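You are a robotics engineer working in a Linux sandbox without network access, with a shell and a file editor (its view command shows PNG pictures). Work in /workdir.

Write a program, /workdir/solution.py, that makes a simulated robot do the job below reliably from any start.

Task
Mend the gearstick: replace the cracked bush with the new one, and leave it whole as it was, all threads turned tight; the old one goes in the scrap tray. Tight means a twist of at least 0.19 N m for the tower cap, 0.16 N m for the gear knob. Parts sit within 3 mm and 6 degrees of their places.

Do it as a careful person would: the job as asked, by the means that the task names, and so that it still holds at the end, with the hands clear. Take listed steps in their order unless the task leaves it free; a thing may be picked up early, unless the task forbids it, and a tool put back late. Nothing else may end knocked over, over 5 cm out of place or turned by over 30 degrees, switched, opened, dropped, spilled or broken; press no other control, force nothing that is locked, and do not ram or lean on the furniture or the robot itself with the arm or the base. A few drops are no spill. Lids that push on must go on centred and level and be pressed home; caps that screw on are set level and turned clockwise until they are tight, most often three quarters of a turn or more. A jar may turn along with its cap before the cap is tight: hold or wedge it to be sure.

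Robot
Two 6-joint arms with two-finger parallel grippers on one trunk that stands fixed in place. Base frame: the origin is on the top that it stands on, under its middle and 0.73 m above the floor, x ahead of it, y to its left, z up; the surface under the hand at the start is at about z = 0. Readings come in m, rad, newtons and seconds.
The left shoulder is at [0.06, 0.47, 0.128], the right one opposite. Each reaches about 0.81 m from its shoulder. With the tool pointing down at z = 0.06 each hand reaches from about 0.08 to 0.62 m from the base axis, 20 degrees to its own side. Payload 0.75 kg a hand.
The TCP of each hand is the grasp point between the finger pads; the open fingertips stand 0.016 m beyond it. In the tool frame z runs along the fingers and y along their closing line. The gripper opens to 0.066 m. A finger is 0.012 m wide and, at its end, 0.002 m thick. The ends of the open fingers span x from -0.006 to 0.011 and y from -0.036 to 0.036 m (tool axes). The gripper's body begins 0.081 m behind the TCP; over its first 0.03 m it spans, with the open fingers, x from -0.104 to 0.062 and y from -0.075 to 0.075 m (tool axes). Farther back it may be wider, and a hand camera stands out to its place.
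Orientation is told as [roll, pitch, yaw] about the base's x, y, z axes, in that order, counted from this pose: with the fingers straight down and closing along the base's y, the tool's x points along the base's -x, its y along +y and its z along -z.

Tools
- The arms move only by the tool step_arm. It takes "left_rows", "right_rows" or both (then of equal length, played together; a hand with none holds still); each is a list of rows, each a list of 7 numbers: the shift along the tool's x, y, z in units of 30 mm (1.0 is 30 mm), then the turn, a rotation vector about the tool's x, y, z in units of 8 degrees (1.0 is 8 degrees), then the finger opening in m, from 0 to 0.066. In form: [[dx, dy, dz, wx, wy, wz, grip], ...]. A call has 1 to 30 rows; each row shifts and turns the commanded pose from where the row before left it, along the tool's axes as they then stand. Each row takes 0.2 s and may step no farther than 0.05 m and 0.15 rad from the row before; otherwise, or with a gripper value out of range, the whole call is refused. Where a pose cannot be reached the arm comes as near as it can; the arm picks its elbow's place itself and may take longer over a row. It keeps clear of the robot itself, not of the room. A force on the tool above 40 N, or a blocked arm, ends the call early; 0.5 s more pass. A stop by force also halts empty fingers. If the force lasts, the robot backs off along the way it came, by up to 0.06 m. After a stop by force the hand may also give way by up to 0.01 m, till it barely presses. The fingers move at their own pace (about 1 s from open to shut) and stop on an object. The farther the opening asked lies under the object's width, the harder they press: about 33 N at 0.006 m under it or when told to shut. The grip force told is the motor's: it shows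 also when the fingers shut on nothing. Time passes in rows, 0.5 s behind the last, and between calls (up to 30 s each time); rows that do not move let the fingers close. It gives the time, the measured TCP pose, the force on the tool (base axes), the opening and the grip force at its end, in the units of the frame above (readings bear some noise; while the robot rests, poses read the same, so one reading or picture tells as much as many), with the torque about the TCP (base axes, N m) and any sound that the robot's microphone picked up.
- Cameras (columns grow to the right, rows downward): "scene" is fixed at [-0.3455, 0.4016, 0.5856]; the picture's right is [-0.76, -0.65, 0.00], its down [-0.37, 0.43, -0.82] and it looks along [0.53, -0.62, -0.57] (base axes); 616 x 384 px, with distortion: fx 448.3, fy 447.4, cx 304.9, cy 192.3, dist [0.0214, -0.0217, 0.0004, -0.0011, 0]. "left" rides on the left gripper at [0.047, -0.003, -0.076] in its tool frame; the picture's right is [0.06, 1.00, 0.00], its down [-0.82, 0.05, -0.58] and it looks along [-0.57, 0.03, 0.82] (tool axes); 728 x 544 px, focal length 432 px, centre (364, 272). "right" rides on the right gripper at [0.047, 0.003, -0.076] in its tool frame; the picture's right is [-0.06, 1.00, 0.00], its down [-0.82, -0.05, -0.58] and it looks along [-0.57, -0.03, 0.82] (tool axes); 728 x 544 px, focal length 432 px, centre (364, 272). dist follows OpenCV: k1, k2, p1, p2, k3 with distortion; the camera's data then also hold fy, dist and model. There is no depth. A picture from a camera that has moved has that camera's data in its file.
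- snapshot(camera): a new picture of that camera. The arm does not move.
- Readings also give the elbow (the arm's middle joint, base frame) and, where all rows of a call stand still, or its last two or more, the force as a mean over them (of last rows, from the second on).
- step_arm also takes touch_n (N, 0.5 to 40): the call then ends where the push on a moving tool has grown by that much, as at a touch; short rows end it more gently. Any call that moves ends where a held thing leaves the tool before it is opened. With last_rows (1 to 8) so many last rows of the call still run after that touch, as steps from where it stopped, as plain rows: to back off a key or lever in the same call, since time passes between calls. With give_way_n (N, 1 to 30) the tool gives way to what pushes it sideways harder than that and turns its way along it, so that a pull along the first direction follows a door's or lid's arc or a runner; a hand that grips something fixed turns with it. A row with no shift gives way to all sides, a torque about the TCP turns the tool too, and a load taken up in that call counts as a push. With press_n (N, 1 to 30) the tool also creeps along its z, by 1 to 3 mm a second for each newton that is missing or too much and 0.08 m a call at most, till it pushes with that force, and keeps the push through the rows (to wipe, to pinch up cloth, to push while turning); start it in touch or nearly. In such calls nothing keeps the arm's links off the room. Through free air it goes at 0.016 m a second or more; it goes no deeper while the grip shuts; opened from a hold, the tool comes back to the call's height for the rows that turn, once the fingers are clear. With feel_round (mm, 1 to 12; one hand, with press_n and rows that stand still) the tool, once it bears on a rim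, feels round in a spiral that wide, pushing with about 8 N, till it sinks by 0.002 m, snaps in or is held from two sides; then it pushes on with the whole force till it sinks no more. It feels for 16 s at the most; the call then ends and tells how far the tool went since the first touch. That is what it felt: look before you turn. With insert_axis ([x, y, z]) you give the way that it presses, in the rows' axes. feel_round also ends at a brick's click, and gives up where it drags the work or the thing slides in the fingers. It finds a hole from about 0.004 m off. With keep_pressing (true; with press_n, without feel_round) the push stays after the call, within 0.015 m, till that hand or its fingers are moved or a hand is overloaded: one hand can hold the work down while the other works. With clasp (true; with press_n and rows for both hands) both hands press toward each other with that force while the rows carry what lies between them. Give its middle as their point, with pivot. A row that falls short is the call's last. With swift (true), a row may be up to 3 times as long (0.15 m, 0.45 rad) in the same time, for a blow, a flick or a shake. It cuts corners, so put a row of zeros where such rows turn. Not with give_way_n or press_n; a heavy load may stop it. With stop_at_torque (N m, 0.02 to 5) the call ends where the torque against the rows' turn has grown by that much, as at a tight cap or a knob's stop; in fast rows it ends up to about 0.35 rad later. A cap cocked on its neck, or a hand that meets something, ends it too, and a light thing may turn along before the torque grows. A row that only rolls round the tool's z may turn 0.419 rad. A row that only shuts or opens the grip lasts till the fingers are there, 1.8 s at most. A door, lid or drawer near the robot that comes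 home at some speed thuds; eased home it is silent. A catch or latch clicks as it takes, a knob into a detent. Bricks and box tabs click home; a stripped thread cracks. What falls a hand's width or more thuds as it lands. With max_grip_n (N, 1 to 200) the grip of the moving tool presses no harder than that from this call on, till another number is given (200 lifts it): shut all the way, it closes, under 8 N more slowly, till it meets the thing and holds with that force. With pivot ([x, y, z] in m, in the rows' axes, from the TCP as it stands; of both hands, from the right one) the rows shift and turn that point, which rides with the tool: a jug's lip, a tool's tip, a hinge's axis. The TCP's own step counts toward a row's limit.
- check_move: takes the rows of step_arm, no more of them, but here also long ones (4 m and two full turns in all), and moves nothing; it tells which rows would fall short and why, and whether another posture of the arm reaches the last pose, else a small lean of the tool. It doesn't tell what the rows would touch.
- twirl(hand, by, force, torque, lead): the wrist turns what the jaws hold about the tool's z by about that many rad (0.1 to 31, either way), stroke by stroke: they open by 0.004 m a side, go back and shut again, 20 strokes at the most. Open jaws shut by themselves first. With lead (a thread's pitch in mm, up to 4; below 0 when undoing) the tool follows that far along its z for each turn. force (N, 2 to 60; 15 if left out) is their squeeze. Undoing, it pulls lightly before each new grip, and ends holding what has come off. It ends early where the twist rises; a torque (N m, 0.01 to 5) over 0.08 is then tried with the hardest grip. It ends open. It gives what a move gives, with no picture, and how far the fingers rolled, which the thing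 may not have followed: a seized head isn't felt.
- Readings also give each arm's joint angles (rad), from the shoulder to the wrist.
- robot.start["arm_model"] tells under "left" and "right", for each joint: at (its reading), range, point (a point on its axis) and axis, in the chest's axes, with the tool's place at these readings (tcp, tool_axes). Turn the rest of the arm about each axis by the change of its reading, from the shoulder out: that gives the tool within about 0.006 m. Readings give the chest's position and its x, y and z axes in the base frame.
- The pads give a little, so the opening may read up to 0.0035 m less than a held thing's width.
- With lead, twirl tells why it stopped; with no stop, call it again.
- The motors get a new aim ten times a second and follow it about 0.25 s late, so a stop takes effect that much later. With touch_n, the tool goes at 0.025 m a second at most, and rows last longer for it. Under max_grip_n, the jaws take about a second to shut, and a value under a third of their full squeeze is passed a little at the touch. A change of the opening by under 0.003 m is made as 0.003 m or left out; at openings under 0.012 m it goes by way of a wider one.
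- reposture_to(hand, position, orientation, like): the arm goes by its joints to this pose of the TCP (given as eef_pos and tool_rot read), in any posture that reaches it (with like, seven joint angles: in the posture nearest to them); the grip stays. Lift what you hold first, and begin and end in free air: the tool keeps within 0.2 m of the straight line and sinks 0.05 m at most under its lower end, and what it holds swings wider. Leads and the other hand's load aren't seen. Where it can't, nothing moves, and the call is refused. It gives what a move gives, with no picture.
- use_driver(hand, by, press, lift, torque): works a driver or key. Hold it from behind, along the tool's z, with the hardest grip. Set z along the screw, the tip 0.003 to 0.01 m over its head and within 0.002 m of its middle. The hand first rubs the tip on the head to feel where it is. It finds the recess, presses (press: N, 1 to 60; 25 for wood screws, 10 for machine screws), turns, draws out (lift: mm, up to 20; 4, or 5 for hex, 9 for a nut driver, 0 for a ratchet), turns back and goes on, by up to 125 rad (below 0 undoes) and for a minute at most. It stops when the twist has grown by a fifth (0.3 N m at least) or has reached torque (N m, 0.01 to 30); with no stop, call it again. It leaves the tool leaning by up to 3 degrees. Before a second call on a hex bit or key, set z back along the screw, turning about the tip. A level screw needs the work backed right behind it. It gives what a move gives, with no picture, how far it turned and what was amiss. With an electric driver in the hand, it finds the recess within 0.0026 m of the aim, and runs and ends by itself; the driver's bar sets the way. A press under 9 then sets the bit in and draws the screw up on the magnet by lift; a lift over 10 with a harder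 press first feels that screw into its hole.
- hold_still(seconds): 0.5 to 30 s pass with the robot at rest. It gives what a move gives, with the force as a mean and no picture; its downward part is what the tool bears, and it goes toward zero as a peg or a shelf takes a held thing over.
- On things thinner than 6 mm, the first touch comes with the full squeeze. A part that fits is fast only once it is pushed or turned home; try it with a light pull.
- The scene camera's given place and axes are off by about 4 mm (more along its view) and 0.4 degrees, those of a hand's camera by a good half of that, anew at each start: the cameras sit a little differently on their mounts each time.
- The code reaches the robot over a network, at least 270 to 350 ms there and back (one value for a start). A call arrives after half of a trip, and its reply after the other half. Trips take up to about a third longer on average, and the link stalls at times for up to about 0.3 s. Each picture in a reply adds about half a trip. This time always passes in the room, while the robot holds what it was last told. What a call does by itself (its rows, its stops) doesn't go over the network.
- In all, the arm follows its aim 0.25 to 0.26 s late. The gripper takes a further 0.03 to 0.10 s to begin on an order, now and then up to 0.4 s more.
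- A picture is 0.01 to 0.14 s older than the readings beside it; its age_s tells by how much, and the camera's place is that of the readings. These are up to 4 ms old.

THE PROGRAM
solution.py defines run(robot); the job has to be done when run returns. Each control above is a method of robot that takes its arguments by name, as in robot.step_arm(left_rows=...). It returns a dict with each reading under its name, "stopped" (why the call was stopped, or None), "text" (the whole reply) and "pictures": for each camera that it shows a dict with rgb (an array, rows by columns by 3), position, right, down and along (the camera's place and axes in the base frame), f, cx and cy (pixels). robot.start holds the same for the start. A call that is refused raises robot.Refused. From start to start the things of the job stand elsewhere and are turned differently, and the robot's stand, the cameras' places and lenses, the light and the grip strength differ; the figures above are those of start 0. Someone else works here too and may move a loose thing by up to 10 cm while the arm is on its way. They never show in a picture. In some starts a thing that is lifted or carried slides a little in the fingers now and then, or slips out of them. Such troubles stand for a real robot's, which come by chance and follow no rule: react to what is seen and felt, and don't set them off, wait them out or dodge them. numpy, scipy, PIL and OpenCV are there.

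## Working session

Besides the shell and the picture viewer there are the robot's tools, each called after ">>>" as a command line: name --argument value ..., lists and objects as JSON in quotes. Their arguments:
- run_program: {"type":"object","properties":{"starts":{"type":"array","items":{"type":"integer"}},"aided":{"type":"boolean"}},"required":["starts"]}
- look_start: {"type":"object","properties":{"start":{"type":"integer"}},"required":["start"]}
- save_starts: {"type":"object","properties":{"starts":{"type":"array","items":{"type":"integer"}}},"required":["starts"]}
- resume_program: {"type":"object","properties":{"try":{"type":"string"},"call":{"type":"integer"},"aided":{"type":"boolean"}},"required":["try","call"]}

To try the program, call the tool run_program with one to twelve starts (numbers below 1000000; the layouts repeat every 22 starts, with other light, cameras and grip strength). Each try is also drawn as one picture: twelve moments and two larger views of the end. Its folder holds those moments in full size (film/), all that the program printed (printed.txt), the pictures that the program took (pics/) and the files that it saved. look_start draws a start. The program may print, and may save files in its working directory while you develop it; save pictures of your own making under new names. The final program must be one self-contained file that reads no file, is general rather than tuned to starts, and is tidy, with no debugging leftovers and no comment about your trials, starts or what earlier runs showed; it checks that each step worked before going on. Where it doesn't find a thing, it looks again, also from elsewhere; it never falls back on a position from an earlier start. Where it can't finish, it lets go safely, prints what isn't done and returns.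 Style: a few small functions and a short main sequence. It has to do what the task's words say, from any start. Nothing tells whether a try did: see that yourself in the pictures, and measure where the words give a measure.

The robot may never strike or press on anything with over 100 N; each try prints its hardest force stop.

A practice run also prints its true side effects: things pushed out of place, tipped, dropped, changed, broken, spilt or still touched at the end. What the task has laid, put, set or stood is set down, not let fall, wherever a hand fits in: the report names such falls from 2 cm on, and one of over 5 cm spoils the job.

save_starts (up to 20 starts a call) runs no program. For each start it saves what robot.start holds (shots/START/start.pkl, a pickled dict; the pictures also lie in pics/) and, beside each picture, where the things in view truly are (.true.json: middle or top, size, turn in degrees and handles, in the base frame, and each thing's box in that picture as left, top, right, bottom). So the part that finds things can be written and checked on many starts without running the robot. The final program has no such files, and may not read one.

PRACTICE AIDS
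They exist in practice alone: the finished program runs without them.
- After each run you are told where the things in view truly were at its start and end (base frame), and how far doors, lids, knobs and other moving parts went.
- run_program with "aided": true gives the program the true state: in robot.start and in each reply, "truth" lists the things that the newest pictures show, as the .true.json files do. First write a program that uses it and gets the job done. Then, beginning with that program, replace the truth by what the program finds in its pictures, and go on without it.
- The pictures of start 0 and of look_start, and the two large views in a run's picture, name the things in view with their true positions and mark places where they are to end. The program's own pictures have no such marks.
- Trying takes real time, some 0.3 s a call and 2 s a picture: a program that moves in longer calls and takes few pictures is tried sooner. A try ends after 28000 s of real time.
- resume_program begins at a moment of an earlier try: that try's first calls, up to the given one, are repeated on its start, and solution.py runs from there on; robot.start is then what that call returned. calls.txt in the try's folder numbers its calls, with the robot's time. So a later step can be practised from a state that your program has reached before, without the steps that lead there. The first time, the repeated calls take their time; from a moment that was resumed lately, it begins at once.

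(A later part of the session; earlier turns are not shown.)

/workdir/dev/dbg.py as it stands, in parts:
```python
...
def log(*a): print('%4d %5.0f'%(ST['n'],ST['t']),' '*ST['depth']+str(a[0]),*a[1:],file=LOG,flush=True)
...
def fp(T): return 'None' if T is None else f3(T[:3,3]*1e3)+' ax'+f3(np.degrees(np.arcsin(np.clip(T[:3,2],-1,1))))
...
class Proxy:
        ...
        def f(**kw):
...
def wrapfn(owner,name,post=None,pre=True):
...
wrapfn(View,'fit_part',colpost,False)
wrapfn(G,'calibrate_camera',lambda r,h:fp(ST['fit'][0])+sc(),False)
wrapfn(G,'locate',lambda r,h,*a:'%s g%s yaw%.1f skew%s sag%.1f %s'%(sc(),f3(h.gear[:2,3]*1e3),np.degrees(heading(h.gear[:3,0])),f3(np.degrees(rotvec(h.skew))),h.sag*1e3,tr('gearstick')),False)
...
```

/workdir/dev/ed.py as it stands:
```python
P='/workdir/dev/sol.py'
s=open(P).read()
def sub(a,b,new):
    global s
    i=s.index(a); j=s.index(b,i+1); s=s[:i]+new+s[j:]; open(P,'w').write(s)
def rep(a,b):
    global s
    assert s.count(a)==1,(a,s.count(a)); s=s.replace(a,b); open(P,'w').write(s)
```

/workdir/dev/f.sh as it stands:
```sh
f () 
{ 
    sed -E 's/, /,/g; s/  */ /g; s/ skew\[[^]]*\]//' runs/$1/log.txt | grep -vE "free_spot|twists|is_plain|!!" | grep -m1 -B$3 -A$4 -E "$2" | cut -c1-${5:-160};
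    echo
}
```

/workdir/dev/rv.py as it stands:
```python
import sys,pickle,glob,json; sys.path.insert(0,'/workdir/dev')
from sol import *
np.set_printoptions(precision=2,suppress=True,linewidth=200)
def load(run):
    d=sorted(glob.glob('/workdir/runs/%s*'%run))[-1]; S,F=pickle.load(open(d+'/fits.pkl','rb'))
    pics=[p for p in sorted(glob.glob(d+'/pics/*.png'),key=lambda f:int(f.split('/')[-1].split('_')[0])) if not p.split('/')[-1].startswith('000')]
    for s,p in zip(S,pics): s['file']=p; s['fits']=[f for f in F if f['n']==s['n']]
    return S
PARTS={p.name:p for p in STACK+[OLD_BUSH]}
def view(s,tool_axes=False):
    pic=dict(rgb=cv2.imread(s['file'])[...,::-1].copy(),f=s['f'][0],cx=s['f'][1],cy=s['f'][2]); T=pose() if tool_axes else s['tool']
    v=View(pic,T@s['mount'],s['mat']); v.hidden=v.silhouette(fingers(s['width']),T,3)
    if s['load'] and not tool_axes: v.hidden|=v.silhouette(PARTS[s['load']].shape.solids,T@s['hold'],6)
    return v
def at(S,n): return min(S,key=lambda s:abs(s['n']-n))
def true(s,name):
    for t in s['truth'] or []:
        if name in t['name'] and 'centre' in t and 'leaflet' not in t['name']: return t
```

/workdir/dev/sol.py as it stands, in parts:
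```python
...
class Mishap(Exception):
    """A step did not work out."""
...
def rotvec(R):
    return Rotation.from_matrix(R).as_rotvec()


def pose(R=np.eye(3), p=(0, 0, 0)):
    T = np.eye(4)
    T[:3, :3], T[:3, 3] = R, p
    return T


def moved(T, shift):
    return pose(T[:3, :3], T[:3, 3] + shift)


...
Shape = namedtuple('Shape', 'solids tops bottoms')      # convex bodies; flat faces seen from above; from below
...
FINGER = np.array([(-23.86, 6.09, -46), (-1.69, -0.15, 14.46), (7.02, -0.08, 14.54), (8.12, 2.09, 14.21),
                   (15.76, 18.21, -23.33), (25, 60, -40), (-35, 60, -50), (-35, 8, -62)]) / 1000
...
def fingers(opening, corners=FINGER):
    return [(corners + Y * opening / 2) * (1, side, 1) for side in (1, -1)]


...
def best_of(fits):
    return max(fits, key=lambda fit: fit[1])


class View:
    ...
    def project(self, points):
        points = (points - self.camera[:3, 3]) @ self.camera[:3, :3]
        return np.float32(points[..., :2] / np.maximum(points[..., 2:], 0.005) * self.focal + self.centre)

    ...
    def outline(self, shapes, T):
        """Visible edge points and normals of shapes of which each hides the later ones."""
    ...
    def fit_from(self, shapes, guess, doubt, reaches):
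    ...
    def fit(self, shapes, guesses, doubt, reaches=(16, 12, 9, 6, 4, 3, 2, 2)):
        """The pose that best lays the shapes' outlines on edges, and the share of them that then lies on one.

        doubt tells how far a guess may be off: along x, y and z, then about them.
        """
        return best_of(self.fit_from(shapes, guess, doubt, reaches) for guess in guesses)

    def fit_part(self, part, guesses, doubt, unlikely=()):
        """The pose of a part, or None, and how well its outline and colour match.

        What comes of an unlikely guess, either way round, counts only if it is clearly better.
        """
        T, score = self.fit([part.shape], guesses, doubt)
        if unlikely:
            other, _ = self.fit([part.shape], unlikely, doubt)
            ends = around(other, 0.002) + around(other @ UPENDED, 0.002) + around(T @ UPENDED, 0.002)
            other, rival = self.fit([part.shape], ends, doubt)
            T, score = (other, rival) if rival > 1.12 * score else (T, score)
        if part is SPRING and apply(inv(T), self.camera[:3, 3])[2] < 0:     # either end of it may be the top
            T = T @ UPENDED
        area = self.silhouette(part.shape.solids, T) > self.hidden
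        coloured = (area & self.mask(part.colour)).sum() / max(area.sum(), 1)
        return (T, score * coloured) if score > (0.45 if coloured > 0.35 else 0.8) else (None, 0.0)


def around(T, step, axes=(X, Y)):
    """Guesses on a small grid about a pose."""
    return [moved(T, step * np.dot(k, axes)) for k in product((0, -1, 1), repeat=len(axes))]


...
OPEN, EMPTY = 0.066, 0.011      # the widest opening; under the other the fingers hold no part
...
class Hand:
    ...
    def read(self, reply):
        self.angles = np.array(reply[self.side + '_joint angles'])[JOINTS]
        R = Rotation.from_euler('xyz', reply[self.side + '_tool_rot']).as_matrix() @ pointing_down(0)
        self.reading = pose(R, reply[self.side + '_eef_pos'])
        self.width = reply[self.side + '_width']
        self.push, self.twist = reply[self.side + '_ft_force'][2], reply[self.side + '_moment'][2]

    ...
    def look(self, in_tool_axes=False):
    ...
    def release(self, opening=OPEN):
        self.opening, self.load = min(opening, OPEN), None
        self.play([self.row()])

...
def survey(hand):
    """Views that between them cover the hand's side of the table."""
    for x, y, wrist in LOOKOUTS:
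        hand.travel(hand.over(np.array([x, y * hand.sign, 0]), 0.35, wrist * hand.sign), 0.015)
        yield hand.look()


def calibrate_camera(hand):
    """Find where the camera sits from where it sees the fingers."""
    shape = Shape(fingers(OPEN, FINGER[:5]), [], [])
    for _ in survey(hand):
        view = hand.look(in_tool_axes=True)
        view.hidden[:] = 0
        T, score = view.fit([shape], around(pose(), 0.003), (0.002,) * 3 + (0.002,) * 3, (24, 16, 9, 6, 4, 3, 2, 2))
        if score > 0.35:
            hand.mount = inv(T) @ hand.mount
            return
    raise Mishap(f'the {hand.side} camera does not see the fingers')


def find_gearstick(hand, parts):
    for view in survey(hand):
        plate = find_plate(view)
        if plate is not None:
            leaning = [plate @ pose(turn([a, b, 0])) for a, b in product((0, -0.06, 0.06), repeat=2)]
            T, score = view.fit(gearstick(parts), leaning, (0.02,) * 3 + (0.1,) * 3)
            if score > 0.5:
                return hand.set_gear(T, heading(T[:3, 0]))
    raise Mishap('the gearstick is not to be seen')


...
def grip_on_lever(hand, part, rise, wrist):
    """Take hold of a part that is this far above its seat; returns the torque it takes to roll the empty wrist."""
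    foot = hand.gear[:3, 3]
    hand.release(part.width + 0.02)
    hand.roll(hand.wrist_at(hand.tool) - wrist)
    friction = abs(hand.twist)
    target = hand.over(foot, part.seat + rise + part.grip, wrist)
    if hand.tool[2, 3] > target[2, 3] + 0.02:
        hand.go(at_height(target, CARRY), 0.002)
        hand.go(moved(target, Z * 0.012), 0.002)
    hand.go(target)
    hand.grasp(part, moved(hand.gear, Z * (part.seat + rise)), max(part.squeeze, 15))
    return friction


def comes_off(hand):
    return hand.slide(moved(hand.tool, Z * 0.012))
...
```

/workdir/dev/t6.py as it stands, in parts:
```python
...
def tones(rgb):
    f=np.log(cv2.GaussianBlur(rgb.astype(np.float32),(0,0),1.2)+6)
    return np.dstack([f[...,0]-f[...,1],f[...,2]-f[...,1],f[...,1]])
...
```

View /workdir/pics/m.png

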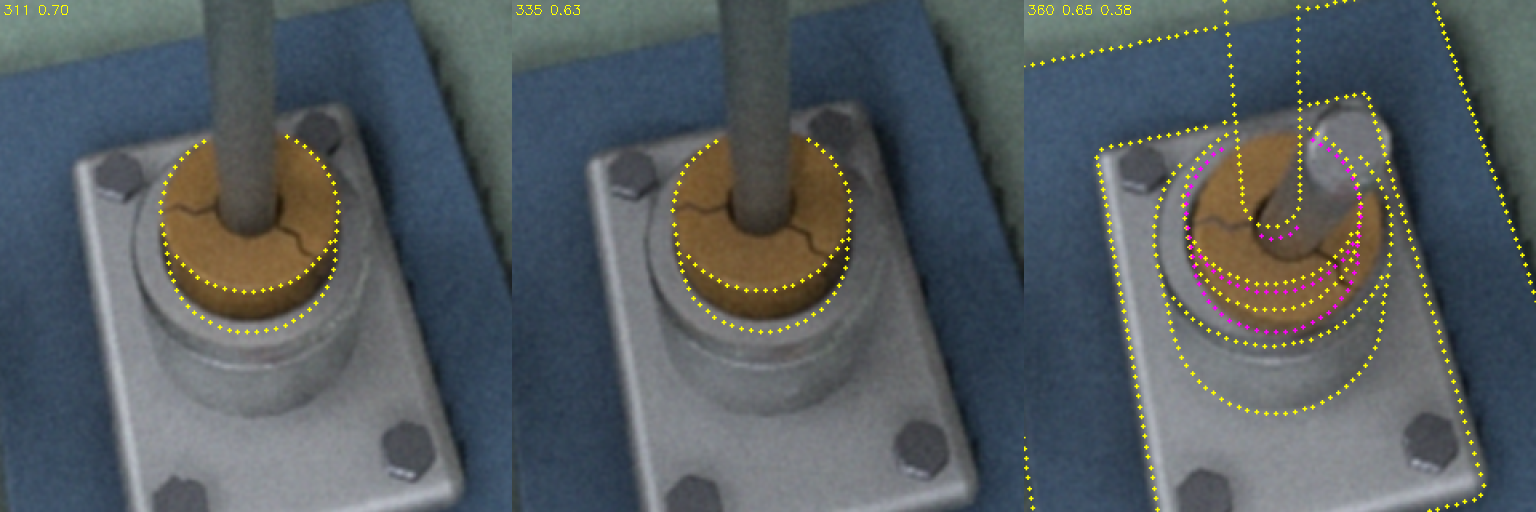

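```bash
cd /workdir; head -16 runs/043_start120/log.txt | sed -E 's/  */ /g' | cut -c1-170; for d in runs/043_*; do echo $d $(grep calibrate_camera $d/log.txt | sed -E 's/  */ /g' | cut -d' ' -f5-) ; grep -A3 "height_on_lever cracked" $d/log.txt | grep grasp | head -1 | sed -E 's/  */ /g'; grep -B1 "height_on_lever cracked" $d/log.txt | head -1| sed -E 's/  */ /g'; done
```

```text
 0 0 calibrate right
 7 10 calibrate_camera [3.2 2.4 0.2] ax[-0.1 0.1 89.9]sc0.49
 7 10 find_gearstick right
 8 10 find_plate [132.0 -20.0 0.0] 
 11 16 locate sc0.76 g[131.7 -17.3] yaw0.0 skew[-0.4 0.6 0.0] sag-4.3 
 13 20 locate sc0.74 g[131.8 -17.4] yaw0.1 skew[-0.3 0.4 0.0] sag-8.4 
 13 20 calibrate left
 20 31 calibrate_camera [3.0 0.1 -0.8] ax[0.0 -0.1 89.9]sc0.69
 20 31 find_gearstick left
 21 31 find_plate [152.0 -12.0 0.0] 
 23 36 locate sc0.83 g[138.3 -10.9] yaw2.5 skew[-0.9 1.9 0.0] sag0.9 
 25 39 locate sc0.86 g[133.2 -12.7] yaw2.5 skew[-0.8 1.1 0.0] sag-4.3 
 25 39 take_off gear knob
 29 46 free_spot [240.0 40.0]
 29 46 lift_off gear knob left
 32 50 locate sc0.82 g[132.0 -13.4] yaw-0.0 skew[-0.7 1.1 -2.4] sag-3.0 
runs/043_start110 [1.5 -1.7 0.4] ax[0.1 0.1 89.8]sc0.70 [0.1 -0.1 0.2] ax[0.0 -0.3 89.7]sc0.68
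 324 499 grasp r p[175.3 -13.9 79.3] w30.3 Fz2 Mz-0.09 q7 0.04
 314 484 locate sc0.85 g[175.9 -12.4] yaw179.0 skew[-1.8 2.2 4.0] sag-3.2 
runs/043_start111 [1.0 1.0 2.0] ax[0.1 0.1 89.9]sc0.69 [1.9 -1.0 1.2] ax[0.0 0.1 89.9]sc0.66
 311 479 grasp r p[179.2 28.5 81.7] w30.2 Fz-1 Mz-0.04 q7 0.04
 294 455 locate sc0.83 g[179.1 29.0] yaw178.7 skew[-4.2 -0.2 4.9] sag-3.0 
runs/043_start112 [1.4 -1.6 1.5] ax[0.1 0.1 89.9]sc0.66 [1.3 -3.3 -2.4] ax[-0.0 -0.1 89.9]sc0.73
 302 488 grasp r p[186.7 -22.6 79.1] w30.4 Fz6 Mz-0.02 q7 -0.06
 294 475 locate sc0.76 g[186.3 -21.6] yaw1.6 skew[2.0 -1.9 -4.8] sag-0.1 
runs/043_start113 [0.6 -1.2 0.6] ax[0.0 0.1 89.9]sc0.65 [2.2 -1.5 -0.3] ax[-0.0 -0.2 89.8]sc0.68
 325 498 grasp r p[131.0 34.3 79.9] w30.6 Fz1 Mz0.07 q7 -0.05
 316 485 locate sc0.73 g[131.2 33.6] yaw-0.1 skew[0.8 0.1 -3.3] sag-0.3 
runs/043_start114 [3.0 1.2 -3.0] ax[0.2 0.2 89.7]sc0.74 [1.4 0.6 0.5] ax[-0.0 0.0 90.0]sc0.68
 297 472 grasp r p[182.3 30.2 81.1] w30.0 Fz5 Mz0.03 q7 -0.02
 290 461 locate sc0.82 g[181.6 30.1] yaw-0.1 skew[0.7 -1.0 -1.6] sag1.3 
runs/043_start115 [0.2 -1.4 0.2] ax[-0.1 0.1 89.9]sc0.66 [-2.1 -2.8 2.3] ax[-0.1 -0.3 89.7]sc0.65
 317 494 grasp r p[185.1 28.8 80.8] w30.4 Fz2 Mz0.04 q7 0.06
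 305 477 locate sc0.75 g[186.1 30.0] yaw0.9 skew[2.8 -0.7 1.8] sag-1.6 
runs/043_start116 [2.0 1.1 0.4] ax[0.1 0.2 89.8]sc0.66 [0.7 -3.0 0.9] ax[0.0 0.1 89.9]sc0.73
 313 486 grasp r p[183.3 -22.9 81.6] w30.0 Fz0 Mz-0.04 q7 -0.02
 302 470 locate sc0.74 g[183.8 -21.7] yaw-0.0 skew[-1.0 -1.1 -0.2] sag-2.0 
runs/043_start117 [3.5 0.8 1.9] ax[0.2 0.1 89.8]sc0.66 [-1.0 0.2 0.3] ax[0.2 -0.3 89.7]sc0.69
 321 484 grasp r p[187.0 -20.9 80.9] w30.4 Fz-0 Mz0.11 q7 -0.03
 309 467 locate sc0.68 g[186.0 -21.1] yaw0.1 skew[-0.1 -1.7 -1.8] sag0.0 
runs/043_start118 [-1.4 -0.8 0.7] ax[-0.1 0.4 89.6]sc0.64 [0.3 0.3 -0.5] ax[0.0 -0.2 89.8]sc0.65
 310 464 grasp r p[125.9 -10.7 81.1] w30.5 Fz-1 Mz0.05 q7 -0.07
 300 450 locate sc0.78 g[125.9 -9.2] yaw2.2 skew[-1.4 2.7 -3.0] sag-2.5 
runs/043_start119 [-1.7 -1.8 5.5] ax[-0.0 0.0 90.0]sc0.64 [-1.4 1.3 2.6] ax[0.1 -0.2 89.8]sc0.66
 319 511 grasp r p[128.9 -15.2 80.5] w30.4 Fz1 Mz0.12 q7 0.04
 309 496 locate sc0.76 g[128.9 -16.0] yaw179.8 skew[-0.1 0.5 2.6] sag-2.9 
runs/043_start120 [3.2 2.4 0.2] ax[-0.1 0.1 89.9]sc0.49 [3.0 0.1 -0.8] ax[0.0 -0.1 89.9]sc0.69
 344 540 grasp r p[137.3 -18.8 82.1] w18.5 Fz-0 Mz-0.09 q7 -0.01
 311 486 locate sc0.75 g[132.8 -17.4] yaw0.7 skew[-0.3 0.4 -0.2] sag-8.2 
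```

```bash
cd /workdir; dev/V 043_start120 7 20 -c 2 -s 1
```

```text
(no output)
```

View /workdir/pics/m.png

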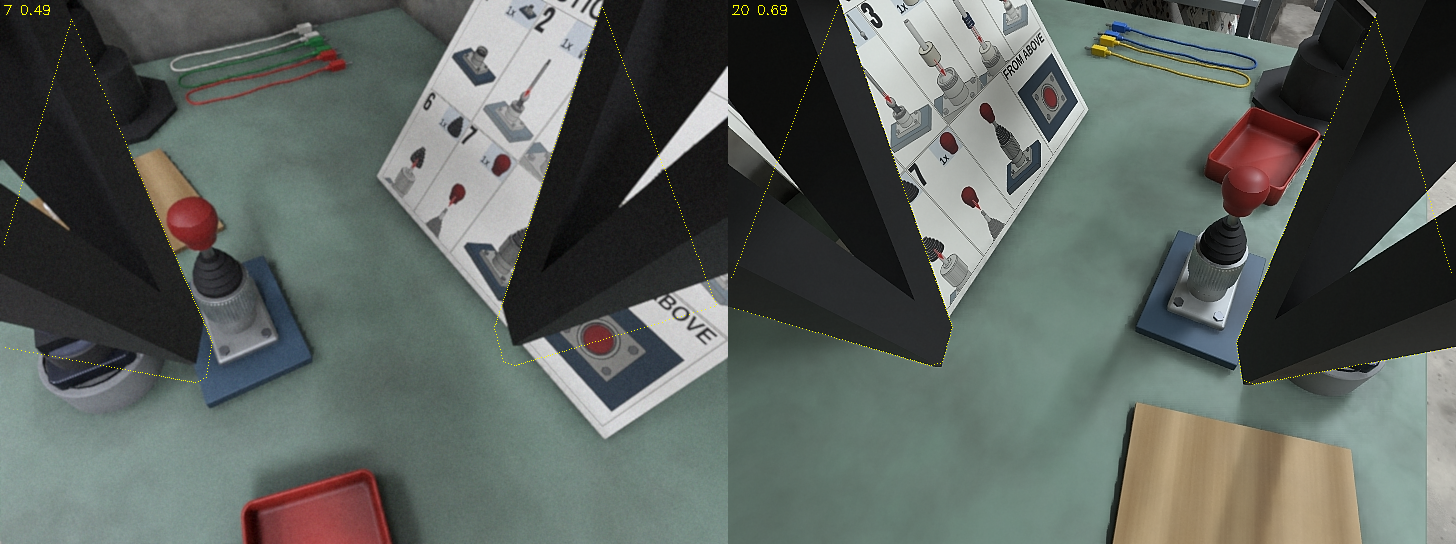

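```bash
cd /workdir; grep -h calibrate_camera runs/0[34]*/log.txt | sed -E 's/.*calibrate_camera //; s/ax\[.*\]sc/ /' | sort -u | awk '{print $NF}' | sort | uniq -c | tr '\n' ';'; echo; ls shots | tr '\n' ' '; ls shots/0 shots/0/pics; cat > /tmp/c1.py <<'E'
import sys; sys.path.insert(0,'/workdir/dev')
from rv import *
import time
S=load('043_start120'); s=at(S,7)
shape = Shape(fingers(OPEN, FINGER[:5]), [], [])
v=view(s,True); v.hidden[:]=0
for g in around(pose(),0.004,(X,Y,Z)):
    T,sc=v.fit([shape],[g],(0.002,)*6,(24,16,9,6,4,3,2,2)); print(g[:3,3]*1e3,T[:3,3]*1e3,np.degrees(rotvec(T[:3,:3])),round(sc,2))
E
python3 /tmp/c1.py
```

```text
      1 0.49;      1 0.62;      1 0.63;      4 0.64;      6 0.65;     16 0.66;     11 0.67;     14 0.68;     12 0.69;      7 0.70;      6 0.71;      3 0.73;      2 0.74;
0 1 10 11 12 13 14 15 16 17 18 19 2 20 21 3 4 5 6 7 8 9 shots/0:
pics
start.pkl

shots/0/pics:
000_left.json
000_left.png
000_left.true.json
000_right.json
000_right.png
000_right.true.json
000_scene.json
000_scene.png
000_scene.true.json
[0. 0. 0.] [-1.16  0.16 -0.85] [-0.07 -0.08  0.03] 0.48
[ 0.  0. -4.] [ 0.6   1.48 -4.96] [-0.06 -0.08  0.02] 0.52
[0. 0. 4.] [-2.66 -0.98  2.68] [-0.08 -0.05  0.04] 0.49
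[ 0. -4.  0.] [-2.05 -3.13 -0.87] [ 0.01 -0.03 -0.  ] 0.35
[ 0. -4. -4.] [-1.23 -5.87 -5.83] [-0.01 -0.03  0.02] 0.46
[ 0. -4.  4.] [-3.58 -1.7   4.88] [-0.06 -0.07  0.01] 0.49
[0. 4. 0.] [-0.31  4.38 -0.62] [-0.06 -0.1   0.38] 0.54
[ 0.  4. -4.] [ 1.92  2.27 -7.45] [-0.09 -0.1  -0.32] 0.79
[0. 4. 4.] [-1.21  5.07  3.79] [ 0.   -0.04 -0.01] 0.4
[-4.  0.  0.] [-2.   -0.46  1.08] [-0.07 -0.07  0.06] 0.48
[-4.  0. -4.] [-0.2   0.88 -3.07] [-0.08 -0.08  0.01] 0.46
[-4.  0.  4.] [-2.71 -1.    2.75] [-0.08 -0.05  0.07] 0.5
[-4. -4.  0.] [-2.7  -0.99  2.73] [-0.08 -0.05  0.06] 0.5
[-4. -4. -4.] [-2.18 -0.61  1.53] [-0.09 -0.06  0.04] 0.49
[-4. -4.  4.] [-4.24 -2.18  6.37] [-0.07 -0.06  0.04] 0.49
[-4.  4.  0.] [-0.53  4.57  0.2 ] [-0.06 -0.1   0.38] 0.45
[-4.  4. -4.] [-2.76  5.18 -4.04] [ 0.01  0.01 -0.02] 0.38
[-4.  4.  4.] [-1.42  5.23  4.73] [ 0.03 -0.03 -0.06] 0.43
[4. 0. 0.] [3.36 2.43 0.88] [-0.06 -0.05  0.01] 0.49
[ 4.  0. -4.] [ 1.92  2.27 -7.45] [-0.09 -0.1  -0.32] 0.79
[4. 0. 4.] [4.11 2.43 5.19] [-0.04 -0.06  0.03] 0.45
[ 4. -4.  0.] [ 3.74 -3.58  0.38] [-0.   -0.01  0.  ] 0.33
[ 4. -4. -4.] [ 2.64 -3.79 -3.47] [-0. -0. -0.] 0.43
[ 4. -4.  4.] [ 3.66 -4.    3.25] [ 0.02 -0.01 -0.01] 0.36
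[4. 4. 0.] [3.35 2.44 0.85] [-0.06 -0.05  0.03] 0.49
[ 4.  4. -4.] [ 1.92  2.27 -7.45] [-0.09 -0.1  -0.32] 0.8
[4. 4. 4.] [4.21 2.42 5.87] [-0.05 -0.08  0.01] 0.47
```

```bash
cd /workdir/dev; PYTHONPATH=. python3 - <<'E'
from ed import *
sub('def calibrate_camera(hand):','def find_gearstick(','''def calibrate_camera(hand):
    """Find where the camera sits from where it sees the fingers, against another background if that is unclear."""
    shape, fits = Shape(fingers(OPEN, FINGER[:5]), [], []), []
    guesses = [guess for z in np.linspace(-0.012, 0.012, 7) for guess in around(pose(p=Z * z), 0.004)]
    for _ in survey(hand):
        view = hand.look(in_tool_axes=True)
        view.hidden[:] = 0
        fits.append(view.fit([shape], guesses, (0.002,) * 6, (24, 16, 9, 6, 4, 3, 2, 2)))
        if fits[-1][1] > 0.6:
            break
    T, score = best_of(fits)
    if score < 0.5:
        raise Mishap(f'the {hand.side} camera does not see the fingers')
    hand.mount = inv(T) @ hand.mount


''')
E
grep -n -A22 "^def calibrate_camera" sol.py | tail -9
cat > /tmp/c2.py <<'E'
import sys; sys.path.insert(0,'/workdir/dev')
from rv import *
import time
from multiprocessing import Pool
shape = Shape(fingers(OPEN, FINGER[:5]), [], [])
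guesses = [guess for z in np.linspace(-0.012, 0.012, 7) for guess in around(pose(p=Z * z), 0.004)]
def one(a):
    run,side,seed=a; cv2.setNumThreads(1)
    S=load(run); s=[x for x in S if x['side']==side and any('calibrate_camera' in f['who'] for f in x['fits'])][0]
    v=view(s,True); v.hidden[:]=0; t=time.process_time()
    T0,sc0=v.fit([shape],guesses,(0.002,)*6,(24,16,9,6,4,3,2,2)); dt=time.process_time()-t
    rng=np.random.default_rng(seed); bad=[]; cam=inv(T0)@v.camera
    for k in range(5):
        d=rng.normal(size=3)*0.0035+cam[:3,2]*rng.normal()*0.005; v.camera=moved(cam,d)
        T,sc=v.fit([shape],guesses,(0.002,)*6,(24,16,9,6,4,3,2,2))
        if norm(T[:3,3]-d)>0.0008: bad.append((np.round(d*1e3).tolist(),round(sc,2)))
    return run,side,np.round(T0[:3,3]*1e3,1).tolist(),round(float(sc0),2),round(dt,1),bad
if __name__=='__main__':
    with Pool(8) as p:
        for r in p.map(one,[('043_start%d'%n,s,n*2+(s=='left')) for n in range(110,121) for s in ('left','right')]): print(*r)
E
nproc; time python3 /tmp/c2.py
```

```text
681-
682-
683-def find_gearstick(hand, parts):
684-    for view in survey(hand):
685-        plate = find_plate(view)
686-        if plate is not None:
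687-            leaning = [plate @ pose(turn([a, b, 0])) for a, b in product((0, -0.06, 0.06), repeat=2)]
688-            T, score = view.fit(gearstick(parts), leaning, (0.02,) * 3 + (0.1,) * 3)
689-            if score > 0.5:
2
043_start110 left [3.5, 2.5, -12.9] 0.71 1.7 [([4.0, -1.0, -4.0], np.float32(0.83)), ([1.0, 0.0, 5.0], np.float32(0.83)), ([-6.0, 1.0, 1.0], np.float32(0.83)), ([-3.0, 3.0, -4.0], np.float32(0.83)), ([-1.0, 4.0, -5.0], np.float32(0.83))]
043_start110 right [4.5, 1.7, -9.3] 0.73 1.7 [([-10.0, 1.0, 3.0], np.float32(0.69))]
043_start111 left [5.1, 1.6, -11.5] 0.67 1.6 [([1.0, -3.0, -5.0], np.float32(0.81)), ([2.0, 2.0, 2.0], np.float32(0.81)), ([9.0, -2.0, -10.0], np.float32(0.66)), ([0.0, 1.0, -2.0], np.float32(0.81))]
043_start111 right [1.0, 1.0, 2.0] 0.69 1.7 [([10.0, 4.0, -6.0], np.float32(0.53))]
043_start112 left [4.4, -0.6, -14.7] 0.75 1.7 [([-7.0, 2.0, 7.0], np.float32(0.82)), ([-5.0, -2.0, 1.0], np.float32(0.82)), ([1.0, 8.0, -2.0], np.float32(0.82))]
043_start112 right [1.4, -1.6, 1.5] 0.66 1.6 []
043_start113 left [2.2, -1.5, -0.3] 0.68 1.7 [([3.0, 3.0, 4.0], np.float32(0.73)), ([-10.0, 3.0, 8.0], np.float32(0.86))]
043_start113 right [0.6, -1.2, 0.6] 0.65 1.7 []
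043_start114 left [4.7, 3.0, -12.7] 0.72 1.8 [([-1.0, 2.0, 2.0], np.float32(0.8)), ([1.0, 6.0, -2.0], np.float32(0.8))]
043_start114 right [3.1, 1.2, -3.1] 0.75 1.7 [([9.0, 5.0, -7.0], np.float32(0.58)), ([-11.0, 1.0, 5.0], np.float32(0.85)), ([9.0, 3.0, 1.0], np.float32(0.48))]
043_start115 left [4.4, -2.8, -17.3] 0.82 1.7 [([-3.0, 11.0, 3.0], np.float32(0.65)), ([2.0, -10.0, 6.0], np.float32(0.63))]
043_start115 right [0.2, -1.4, 0.2] 0.66 1.7 [([-3.0, -1.0, 3.0], np.float32(0.73)), ([-4.0, -1.0, 11.0], np.float32(0.74))]
043_start116 left [0.7, -3.0, 0.9] 0.73 1.7 [([-10.0, -4.0, 4.0], np.float32(0.85))]
043_start116 right [2.0, 1.1, 0.4] 0.66 1.7 [([-14.0, 1.0, 6.0], np.float32(0.53)), ([-12.0, -5.0, 14.0], np.float32(0.81))]
043_start117 left [-1.0, 0.2, 0.3] 0.69 1.8 [([-4.0, 1.0, 4.0], np.float32(0.82))]
043_start117 right [3.5, 0.8, 1.9] 0.66 1.7 []
043_start118 left [3.7, 2.8, -13.5] 0.7 1.8 [([-3.0, 2.0, 3.0], np.float32(0.82)), ([-0.0, -3.0, 6.0], np.float32(0.82)), ([1.0, 1.0, 4.0], np.float32(0.82)), ([-3.0, -3.0, 4.0], np.float32(0.82)), ([-1.0, 1.0, 4.0], np.float32(0.82))]
043_start118 right [-1.4, -0.8, 0.7] 0.64 1.7 [([-4.0, 5.0, 10.0], np.float32(0.81))]
043_start119 left [5.1, 1.3, -17.2] 0.82 1.7 [([-2.0, -8.0, 8.0], np.float32(0.65)), ([4.0, 9.0, 7.0], np.float32(0.59))]
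043_start119 right [-1.7, -1.8, 5.5] 0.65 1.7 [([-10.0, -2.0, 8.0], np.float32(0.75))]
043_start120 left [6.3, 2.9, -13.6] 0.73 1.7 [([-7.0, 5.0, 6.0], np.float32(0.82)), ([-6.0, 0.0, 5.0], np.float32(0.82)), ([-1.0, 0.0, -3.0], np.float32(0.82)), ([-9.0, 4.0, 8.0], np.float32(0.82))]
043_start120 right [1.9, 2.3, -7.5] 0.8 1.7 []
real	1m52.406s
user	3m42.218s
sys	0m0.270s
```

```bash
cd /workdir; . dev/f.sh; f 043_start113 "MISHAP" 7 1 200; f 043_start116 "MISHAP the new" 7 12 200;  f 043_start116 "MISHAP the tower" 6 14 200
```

```text
 470 710 height_on_lever tower cap None sc0.28 
 470 710 unhook left
 471 710 locate sc0.82 g[124.9 36.3] yaw1.1 sag-6.4 
 474 718 find_part tower cap [158.2 219.9 23.0] ax[-2.7 7.1 82.4] 
 474 718 pick_up tower cap left
 476 721 choose wrist-6 lean0 short0
 479 726 find_part tower cap None 
 479 726 MISHAP the tower cap is not as it was seen
 479 726 put_on tower cap

 355 544 find_part new bush [60.9 170.2 15.2] ax[-24.0 -11.6 63.0] 
 355 544 pick_up new bush left
 357 547 choose wrist-0 lean0 short0
 360 552 find_part new bush [57.8 166.6 16.9] ax[-25.2 -11.5 62.0] 
 361 552 choose wrist-63 lean28 short0
 366 562 find_part new bush [54.8 163.9 13.3] ax[-26.3 -9.7 61.7] 
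 370 572 grasp l p[48.8 161.2 27.3] w30.4 Fz6 Mz0.14 q7 -0.63
 372 573 MISHAP the new bush cannot be made out in the fingers
 372 573 let_go left
 374 577 check_hold [-2.4 0.0 16.4] tilt2.0 sc0.80 c0.30 l p[49.1 161.8 66.7] w30.4 Fz-4 Mz-0.01 q7 -0.68 
 374 577 set_down left
 375 577 choose wrist-4 lean2 short0
 386 597 touch_down 7 to 6 l p[146.9 213.4 34.6] w30.4 Fz10 Mz-0.01 q7 0.01 | 54.9/4 51.0/3 48.2/3 44.7/4 42.5/5 39.4/3 36.9/4 34.6/10
 390 602 put_on new bush
 394 607 locate sc0.80 g[176.3 -21.3] yaw0.8 sag-2.5 
 394 607 height_on_lever new bush None sc0.58 c0.71 
 397 612 find_part new bush [147.7 216.7 12.5] ax[-3.9 6.7 82.2] 
 397 612 pick_up new bush left
 399 615 choose wrist-4 lean0 short0
 402 620 find_part new bush [146.6 215.0 17.6] ax[1.1 -4.3 85.5] 

 509 777 pick_up tower cap left
 511 780 choose wrist33 lean0 short0
 515 786 find_part tower cap [248.4 99.5 25.1] ax[-2.4 -0.6 87.5] 
 516 786 choose wrist33 lean0 short0
 518 791 find_part tower cap [248.4 98.9 25.0] ax[-2.3 -0.9 87.6] 
 522 801 grasp l p[248.1 98.5 34.7] w51.7 Fz5 Mz-0.02 q7 0.65
 524 803 MISHAP the tower cap cannot be made out in the fingers
 524 803 let_go left
 528 812 put_on tower cap
 530 814 locate sc0.76 c0.87 g[176.4 -21.7] yaw0.7 sag-2.5 
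 530 814 height_on_lever tower cap None sc0.33 
 530 814 unhook left
 531 814 locate sc0.79 g[176.4 -21.4] yaw0.8 sag-2.6 
 534 821 find_part tower cap [252.3 104.3 24.0] ax[-1.9 0.6 88.0] 
 534 821 pick_up tower cap left
 536 824 choose wrist32 lean0 short0
 541 832 find_part tower cap [253.1 99.7 24.0] ax[-2.1 -0.6 87.8] 
 542 832 choose wrist17 lean0 short0
 547 842 find_part tower cap [253.2 99.2 23.7] ax[-2.2 -0.0 87.8] 
 552 853 grasp l p[254.0 99.2 32.5] w51.9 Fz3 Mz0.02 q7 0.39
 553 855 MISHAP stopped in row 3 (left hand): the held thing left the tool; the commanded pose is now the measured one
```

```bash
cd /workdir; cat > /tmp/c3.py <<'E'
import sys; sys.path.insert(0,'/workdir/dev')
from rv import *
import time
from multiprocessing import Pool
shape = Shape(fingers(OPEN, FINGER[:5]), [], [])
guesses = [guess for z in np.linspace(-0.012, 0.012, 7) for guess in around(pose(p=Z * z), 0.004)]
def one(a):
    run,side,seed=a; cv2.setNumThreads(1)
    S=load(run); s=[x for x in S if x['side']==side and any('calibrate_camera' in f['who'] for f in x['fits'])][0]
    v=view(s,True); v.hidden[:]=0
    ref=s['fits'][0]['T'] if (run,side)!=('043_start120','right') else pose(p=np.array([1.92,2.27,-7.45])/1e3)
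    out=[]
    for g in guesses:
        T,sc=v.fit([shape],[g],(0.002,)*6,(24,16,9,6,4,3,2,2))
        P,N=v.outline([shape],T); px=v.project(P)
        g_=lambda k: cv2.remap(np.ascontiguousarray(v.tones[...,2]),np.float32(px+k*N)[None],None,cv2.INTER_LINEAR,borderMode=cv2.BORDER_REPLICATE)[0]
        out.append((norm((T-ref)[:3,3])<0.0008,sc,sc*len(P),np.sum(np.clip((g_(4)-g_(-4))/0.7,0,1))))
    out=np.array(out); good=out[:,0]>0
    return run[-8:],side,int(good.sum()),out[good,1:].max(0),out[~good,1:].max(0)
if __name__=='__main__':
    import os
    runs=[os.path.basename(d) for d in sorted(glob.glob('/workdir/runs/04[0-3]*')+glob.glob('/workdir/runs/03[789]*'))]
    seen={}; [seen.setdefault(r.split('_')[1],r) for r in runs]
    with Pool(2) as p: R=p.map(one,[(r,s,0) for r in seen.values() for s in ('left','right')])
    A=np.array([np.r_[r[2],r[3],r[4]] for r in R]); print(len(A),'n good guesses',np.percentile(A[:,0],(0,10,50)))
    for i,n in enumerate(['share','count','contrast']): print(n,'true',np.percentile(A[:,1+i],(0,10,50,100)),'false',np.percentile(A[:,4+i],(0,50,90,100)),'ratio',np.percentile(A[:,1+i]/A[:,4+i],(0,10,50)))
E
time python3 /tmp/c3.py
```

```text
62 n good guesses [ 6.  8. 12.]
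share true [0.63 0.65 0.68 0.8 ] false [0.54 0.69 0.76 0.84] ratio [0.79 0.91 1.  ]
count true [362.19 380.78 398.67 433.25] false [288.73 324.65 348.68 371.99] ratio [1.01 1.18 1.23]
contrast true [265.88 307.51 330.98 381.51] false [226.49 265.41 299.48 332.57] ratio [0.99 1.13 1.23]
real	0m49.963s
user	1m38.094s
sys	0m0.340s
```

```bash
cd /workdir; cat > /tmp/c3.py <<'E'
import sys; sys.path.insert(0,'/workdir/dev')
from rv import *
import time
from multiprocessing import Pool
shape = Shape(fingers(OPEN, FINGER[:5]), [], [])
guesses = [guess for z in np.linspace(-0.012, 0.012, 7) for guess in around(pose(p=Z * z), 0.004)]
def one(a):
    run,side,seed=a; cv2.setNumThreads(1)
    S=load(run); s=[x for x in S if x['side']==side and any('calibrate_camera' in f['who'] for f in x['fits'])][0]
    v=view(s,True); v.hidden[:]=0
    v.image=np.maximum(v.image,float(sys.argv[1])*np.exp(s['mat'][2]/2)).astype(np.float32)
    ref=s['fits'][0]['T'] if (run,side)!=('043_start120','right') else pose(p=np.array([1.92,2.27,-7.45])/1e3)
    out=[]
    for g in guesses:
        T,sc=v.fit([shape],[g],(0.002,)*6,(24,16,9,6,4,3,2,2))
        P,N=v.outline([shape],T)
        out.append((norm((T-ref)[:3,3])<0.0012,sc,sc*len(P),*(T-ref)[:3,3]*1e3))
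    out=np.array(out); good=out[:,0]>0
    return run[-8:],side,int(good.sum()),out[good,1:3].max(0),out[~good,1:3].max(0),out[good][out[good,1].argmax(),3:]
if __name__=='__main__':
    import os
    runs=[os.path.basename(d) for d in sorted(glob.glob('/workdir/runs/04[0-3]*')+glob.glob('/workdir/runs/03[789]*'))]
    seen={}; [seen.setdefault(r.split('_')[1],r) for r in runs]
    with Pool(2) as p: R=p.map(one,[(r,s,0) for r in seen.values() for s in ('left','right')])
    A=np.array([np.r_[r[2],r[3],r[4],r[5]] for r in R]); print(len(A),'n good guesses',np.percentile(A[:,0],(0,10,50)),'bias',A[:,5:].mean(0),A[:,5:].std(0))
    for i,n in enumerate(['share','count']): print(n,'true',np.percentile(A[:,1+i],(0,10,50,100)),'false',np.percentile(A[:,3+i],(0,50,90,100)),'ratio',np.percentile(A[:,1+i]/A[:,3+i],(0,10,50)))
    print([R[i][:2] for i in np.argsort(A[:,2]/A[:,4])[:4]])
E
python3 /tmp/c3.py 0.6;  python3 /tmp/c3.py 0.7
```

```text
62 n good guesses [13.  17.  22.5] bias [-0.05  0.01  0.14] [0.02 0.02 0.07]
share true [0.46 0.54 0.59 0.67] false [0.4  0.45 0.49 0.59] ratio [1.02 1.2  1.31]
count true [262.79 316.08 344.98 380.14] false [205.38 246.21 273.53 293.18] ratio [1.23 1.31 1.41]
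[('start118', 'left'), ('8_start9', 'right'), ('_start13', 'right'), ('start119', 'left')]
62 n good guesses [13.  16.1 24. ] bias [-0.09  0.01  0.35] [0.04 0.03 0.14]
share true [0.41 0.47 0.54 0.62] false [0.33 0.42 0.46 0.47] ratio [1.07 1.17 1.28]
count true [241.59 272.8  313.93 366.43] false [172.79 218.66 251.16 273.53] ratio [1.21 1.29 1.41]
[('_start13', 'right'), ('start119', 'right'), ('8_start9', 'right'), ('start118', 'left')]
```

```bash
cd /workdir/dev; PYTHONPATH=. python3 - <<'E'
from ed import *
sub('def calibrate_camera(hand):','def find_gearstick(','''def calibrate_camera(hand):
    """Find where the camera sits from where it sees the fingers."""
    shapes = [Shape(fingers(OPEN, FINGER[:5]), [], [])]
    guesses = [guess for z in np.linspace(-0.012, 0.012, 7) for guess in around(pose(p=Z * z), 0.004)]
    for _ in survey(hand):
        view = hand.look(in_tool_axes=True)
        view.hidden[:] = 0
        view.image = np.maximum(view.image, 0.6 * np.exp(hand.mat[2] / 2))      # hides the edges within a finger
        fits = [view.fit_from(shapes, guess, (0.002,) * 6, (24, 16, 9, 6, 4, 3, 2, 2)) for guess in guesses]
        T, score = max(fits, key=lambda fit: fit[1] * len(view.outline(shapes, fit[0])[0]))
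        if score > 0.42:
            hand.mount = inv(T) @ hand.mount
            return
    raise Mishap(f'the {hand.side} camera does not see the fingers')


''')
E
cd ..; dev/V 043_start113 474 479 -c 2 -s 0.62; cp pics/m.png /tmp/a.png; dev/V 043_start116 372 524 -c 2 -s 0.62; python3 -c "
import cv2,numpy as np
cv2.imwrite('/workdir/pics/m.png',np.vstack([cv2.imread('/tmp/a.png'),cv2.imread('/workdir/pics/m.png')]))"; for p in "gear knob" gaiter "tower cap" spring "cracked bush"; do echo "$p:" $(grep -h -A3 "lift_off $p" runs/043*/log.txt runs/038*/log.txt| grep -o "grasp.* w[0-9.]*" | sed 's/.* w//' | sort -n | tr '\n' ' '); done
```

```text
gear knob: 36.0 36.0 36.0 36.0 36.1 36.1 36.2 36.2 36.2 36.3 36.3 36.3 36.3 36.3 36.3 36.4 36.5
gaiter: 42.6 42.8 42.8 42.8 42.8 42.8 42.8 42.9 42.9 42.9 42.9 43.0 43.0 43.0 43.0 43.0 43.1
tower cap: 51.4 51.5 51.5 51.6 51.6 51.7 51.7 51.7 51.7 51.8 51.8 51.8 51.8 51.8 51.9 51.9 52.0
spring: 16.3 17.0 17.0 17.1 17.1 17.2 17.2 17.2 17.2 17.2 17.3 17.3 17.3 17.3 17.3 17.4
cracked bush: 18.5 30.0 30.0 30.0 30.2 30.2 30.3 30.3 30.4 30.4 30.4 30.4 30.4 30.4 30.4 30.5 30.6
```

View /workdir/pics/m.png

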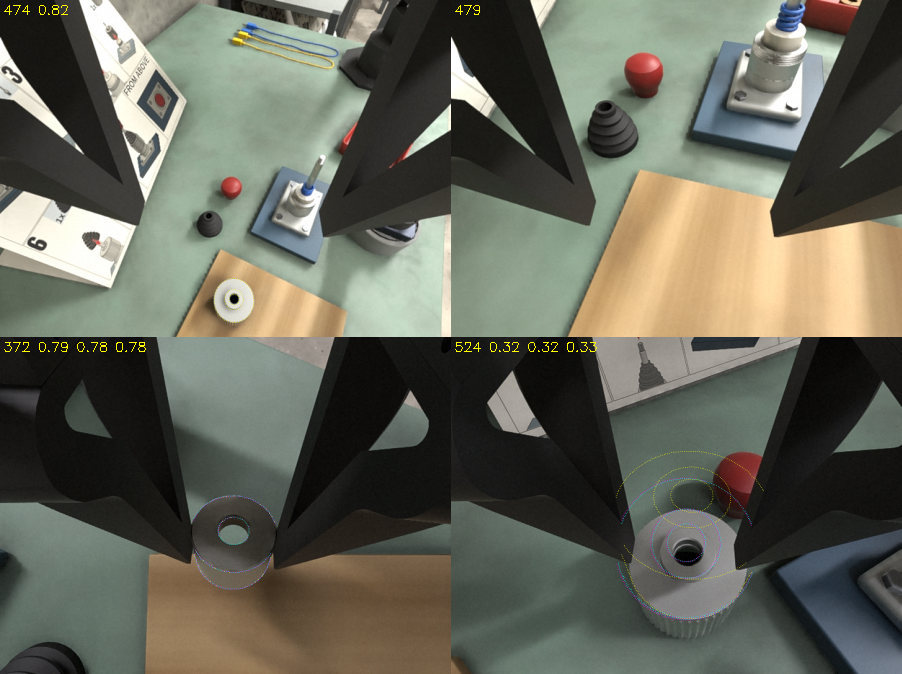

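```bash
cd /workdir/dev; PYTHONPATH=. python3 - <<'E'
from ed import *
rep("if score > (0.45 if coloured > 0.35 else 0.8) else","if score > max(0.8 - coloured, 0.45) else")
rep("""max(part.squeeze, 15))
    return friction""","""max(part.squeeze, 15))
    if hand.width < 0.7 * part.width:
        hand.release(part.width + 0.02)
        raise Mishap(f'the fingers have missed the {part.name}')
    return friction""")
E
python3 - <<'E'
s=open('dbg.py').read()
s=s.replace("wrapfn(G,'calibrate_camera',lambda r,h:fp(ST['fit'][0])+sc(),False)","""_cc=calibrate_camera
def calibrate_camera(h):
    m=h.mount; _cc(h); log('calibrate_camera',fp(m@inv(h.mount)))""")
open('dbg.py','w').write(s)
E
cd ..; dev/mk
```

```text
(no output)
```

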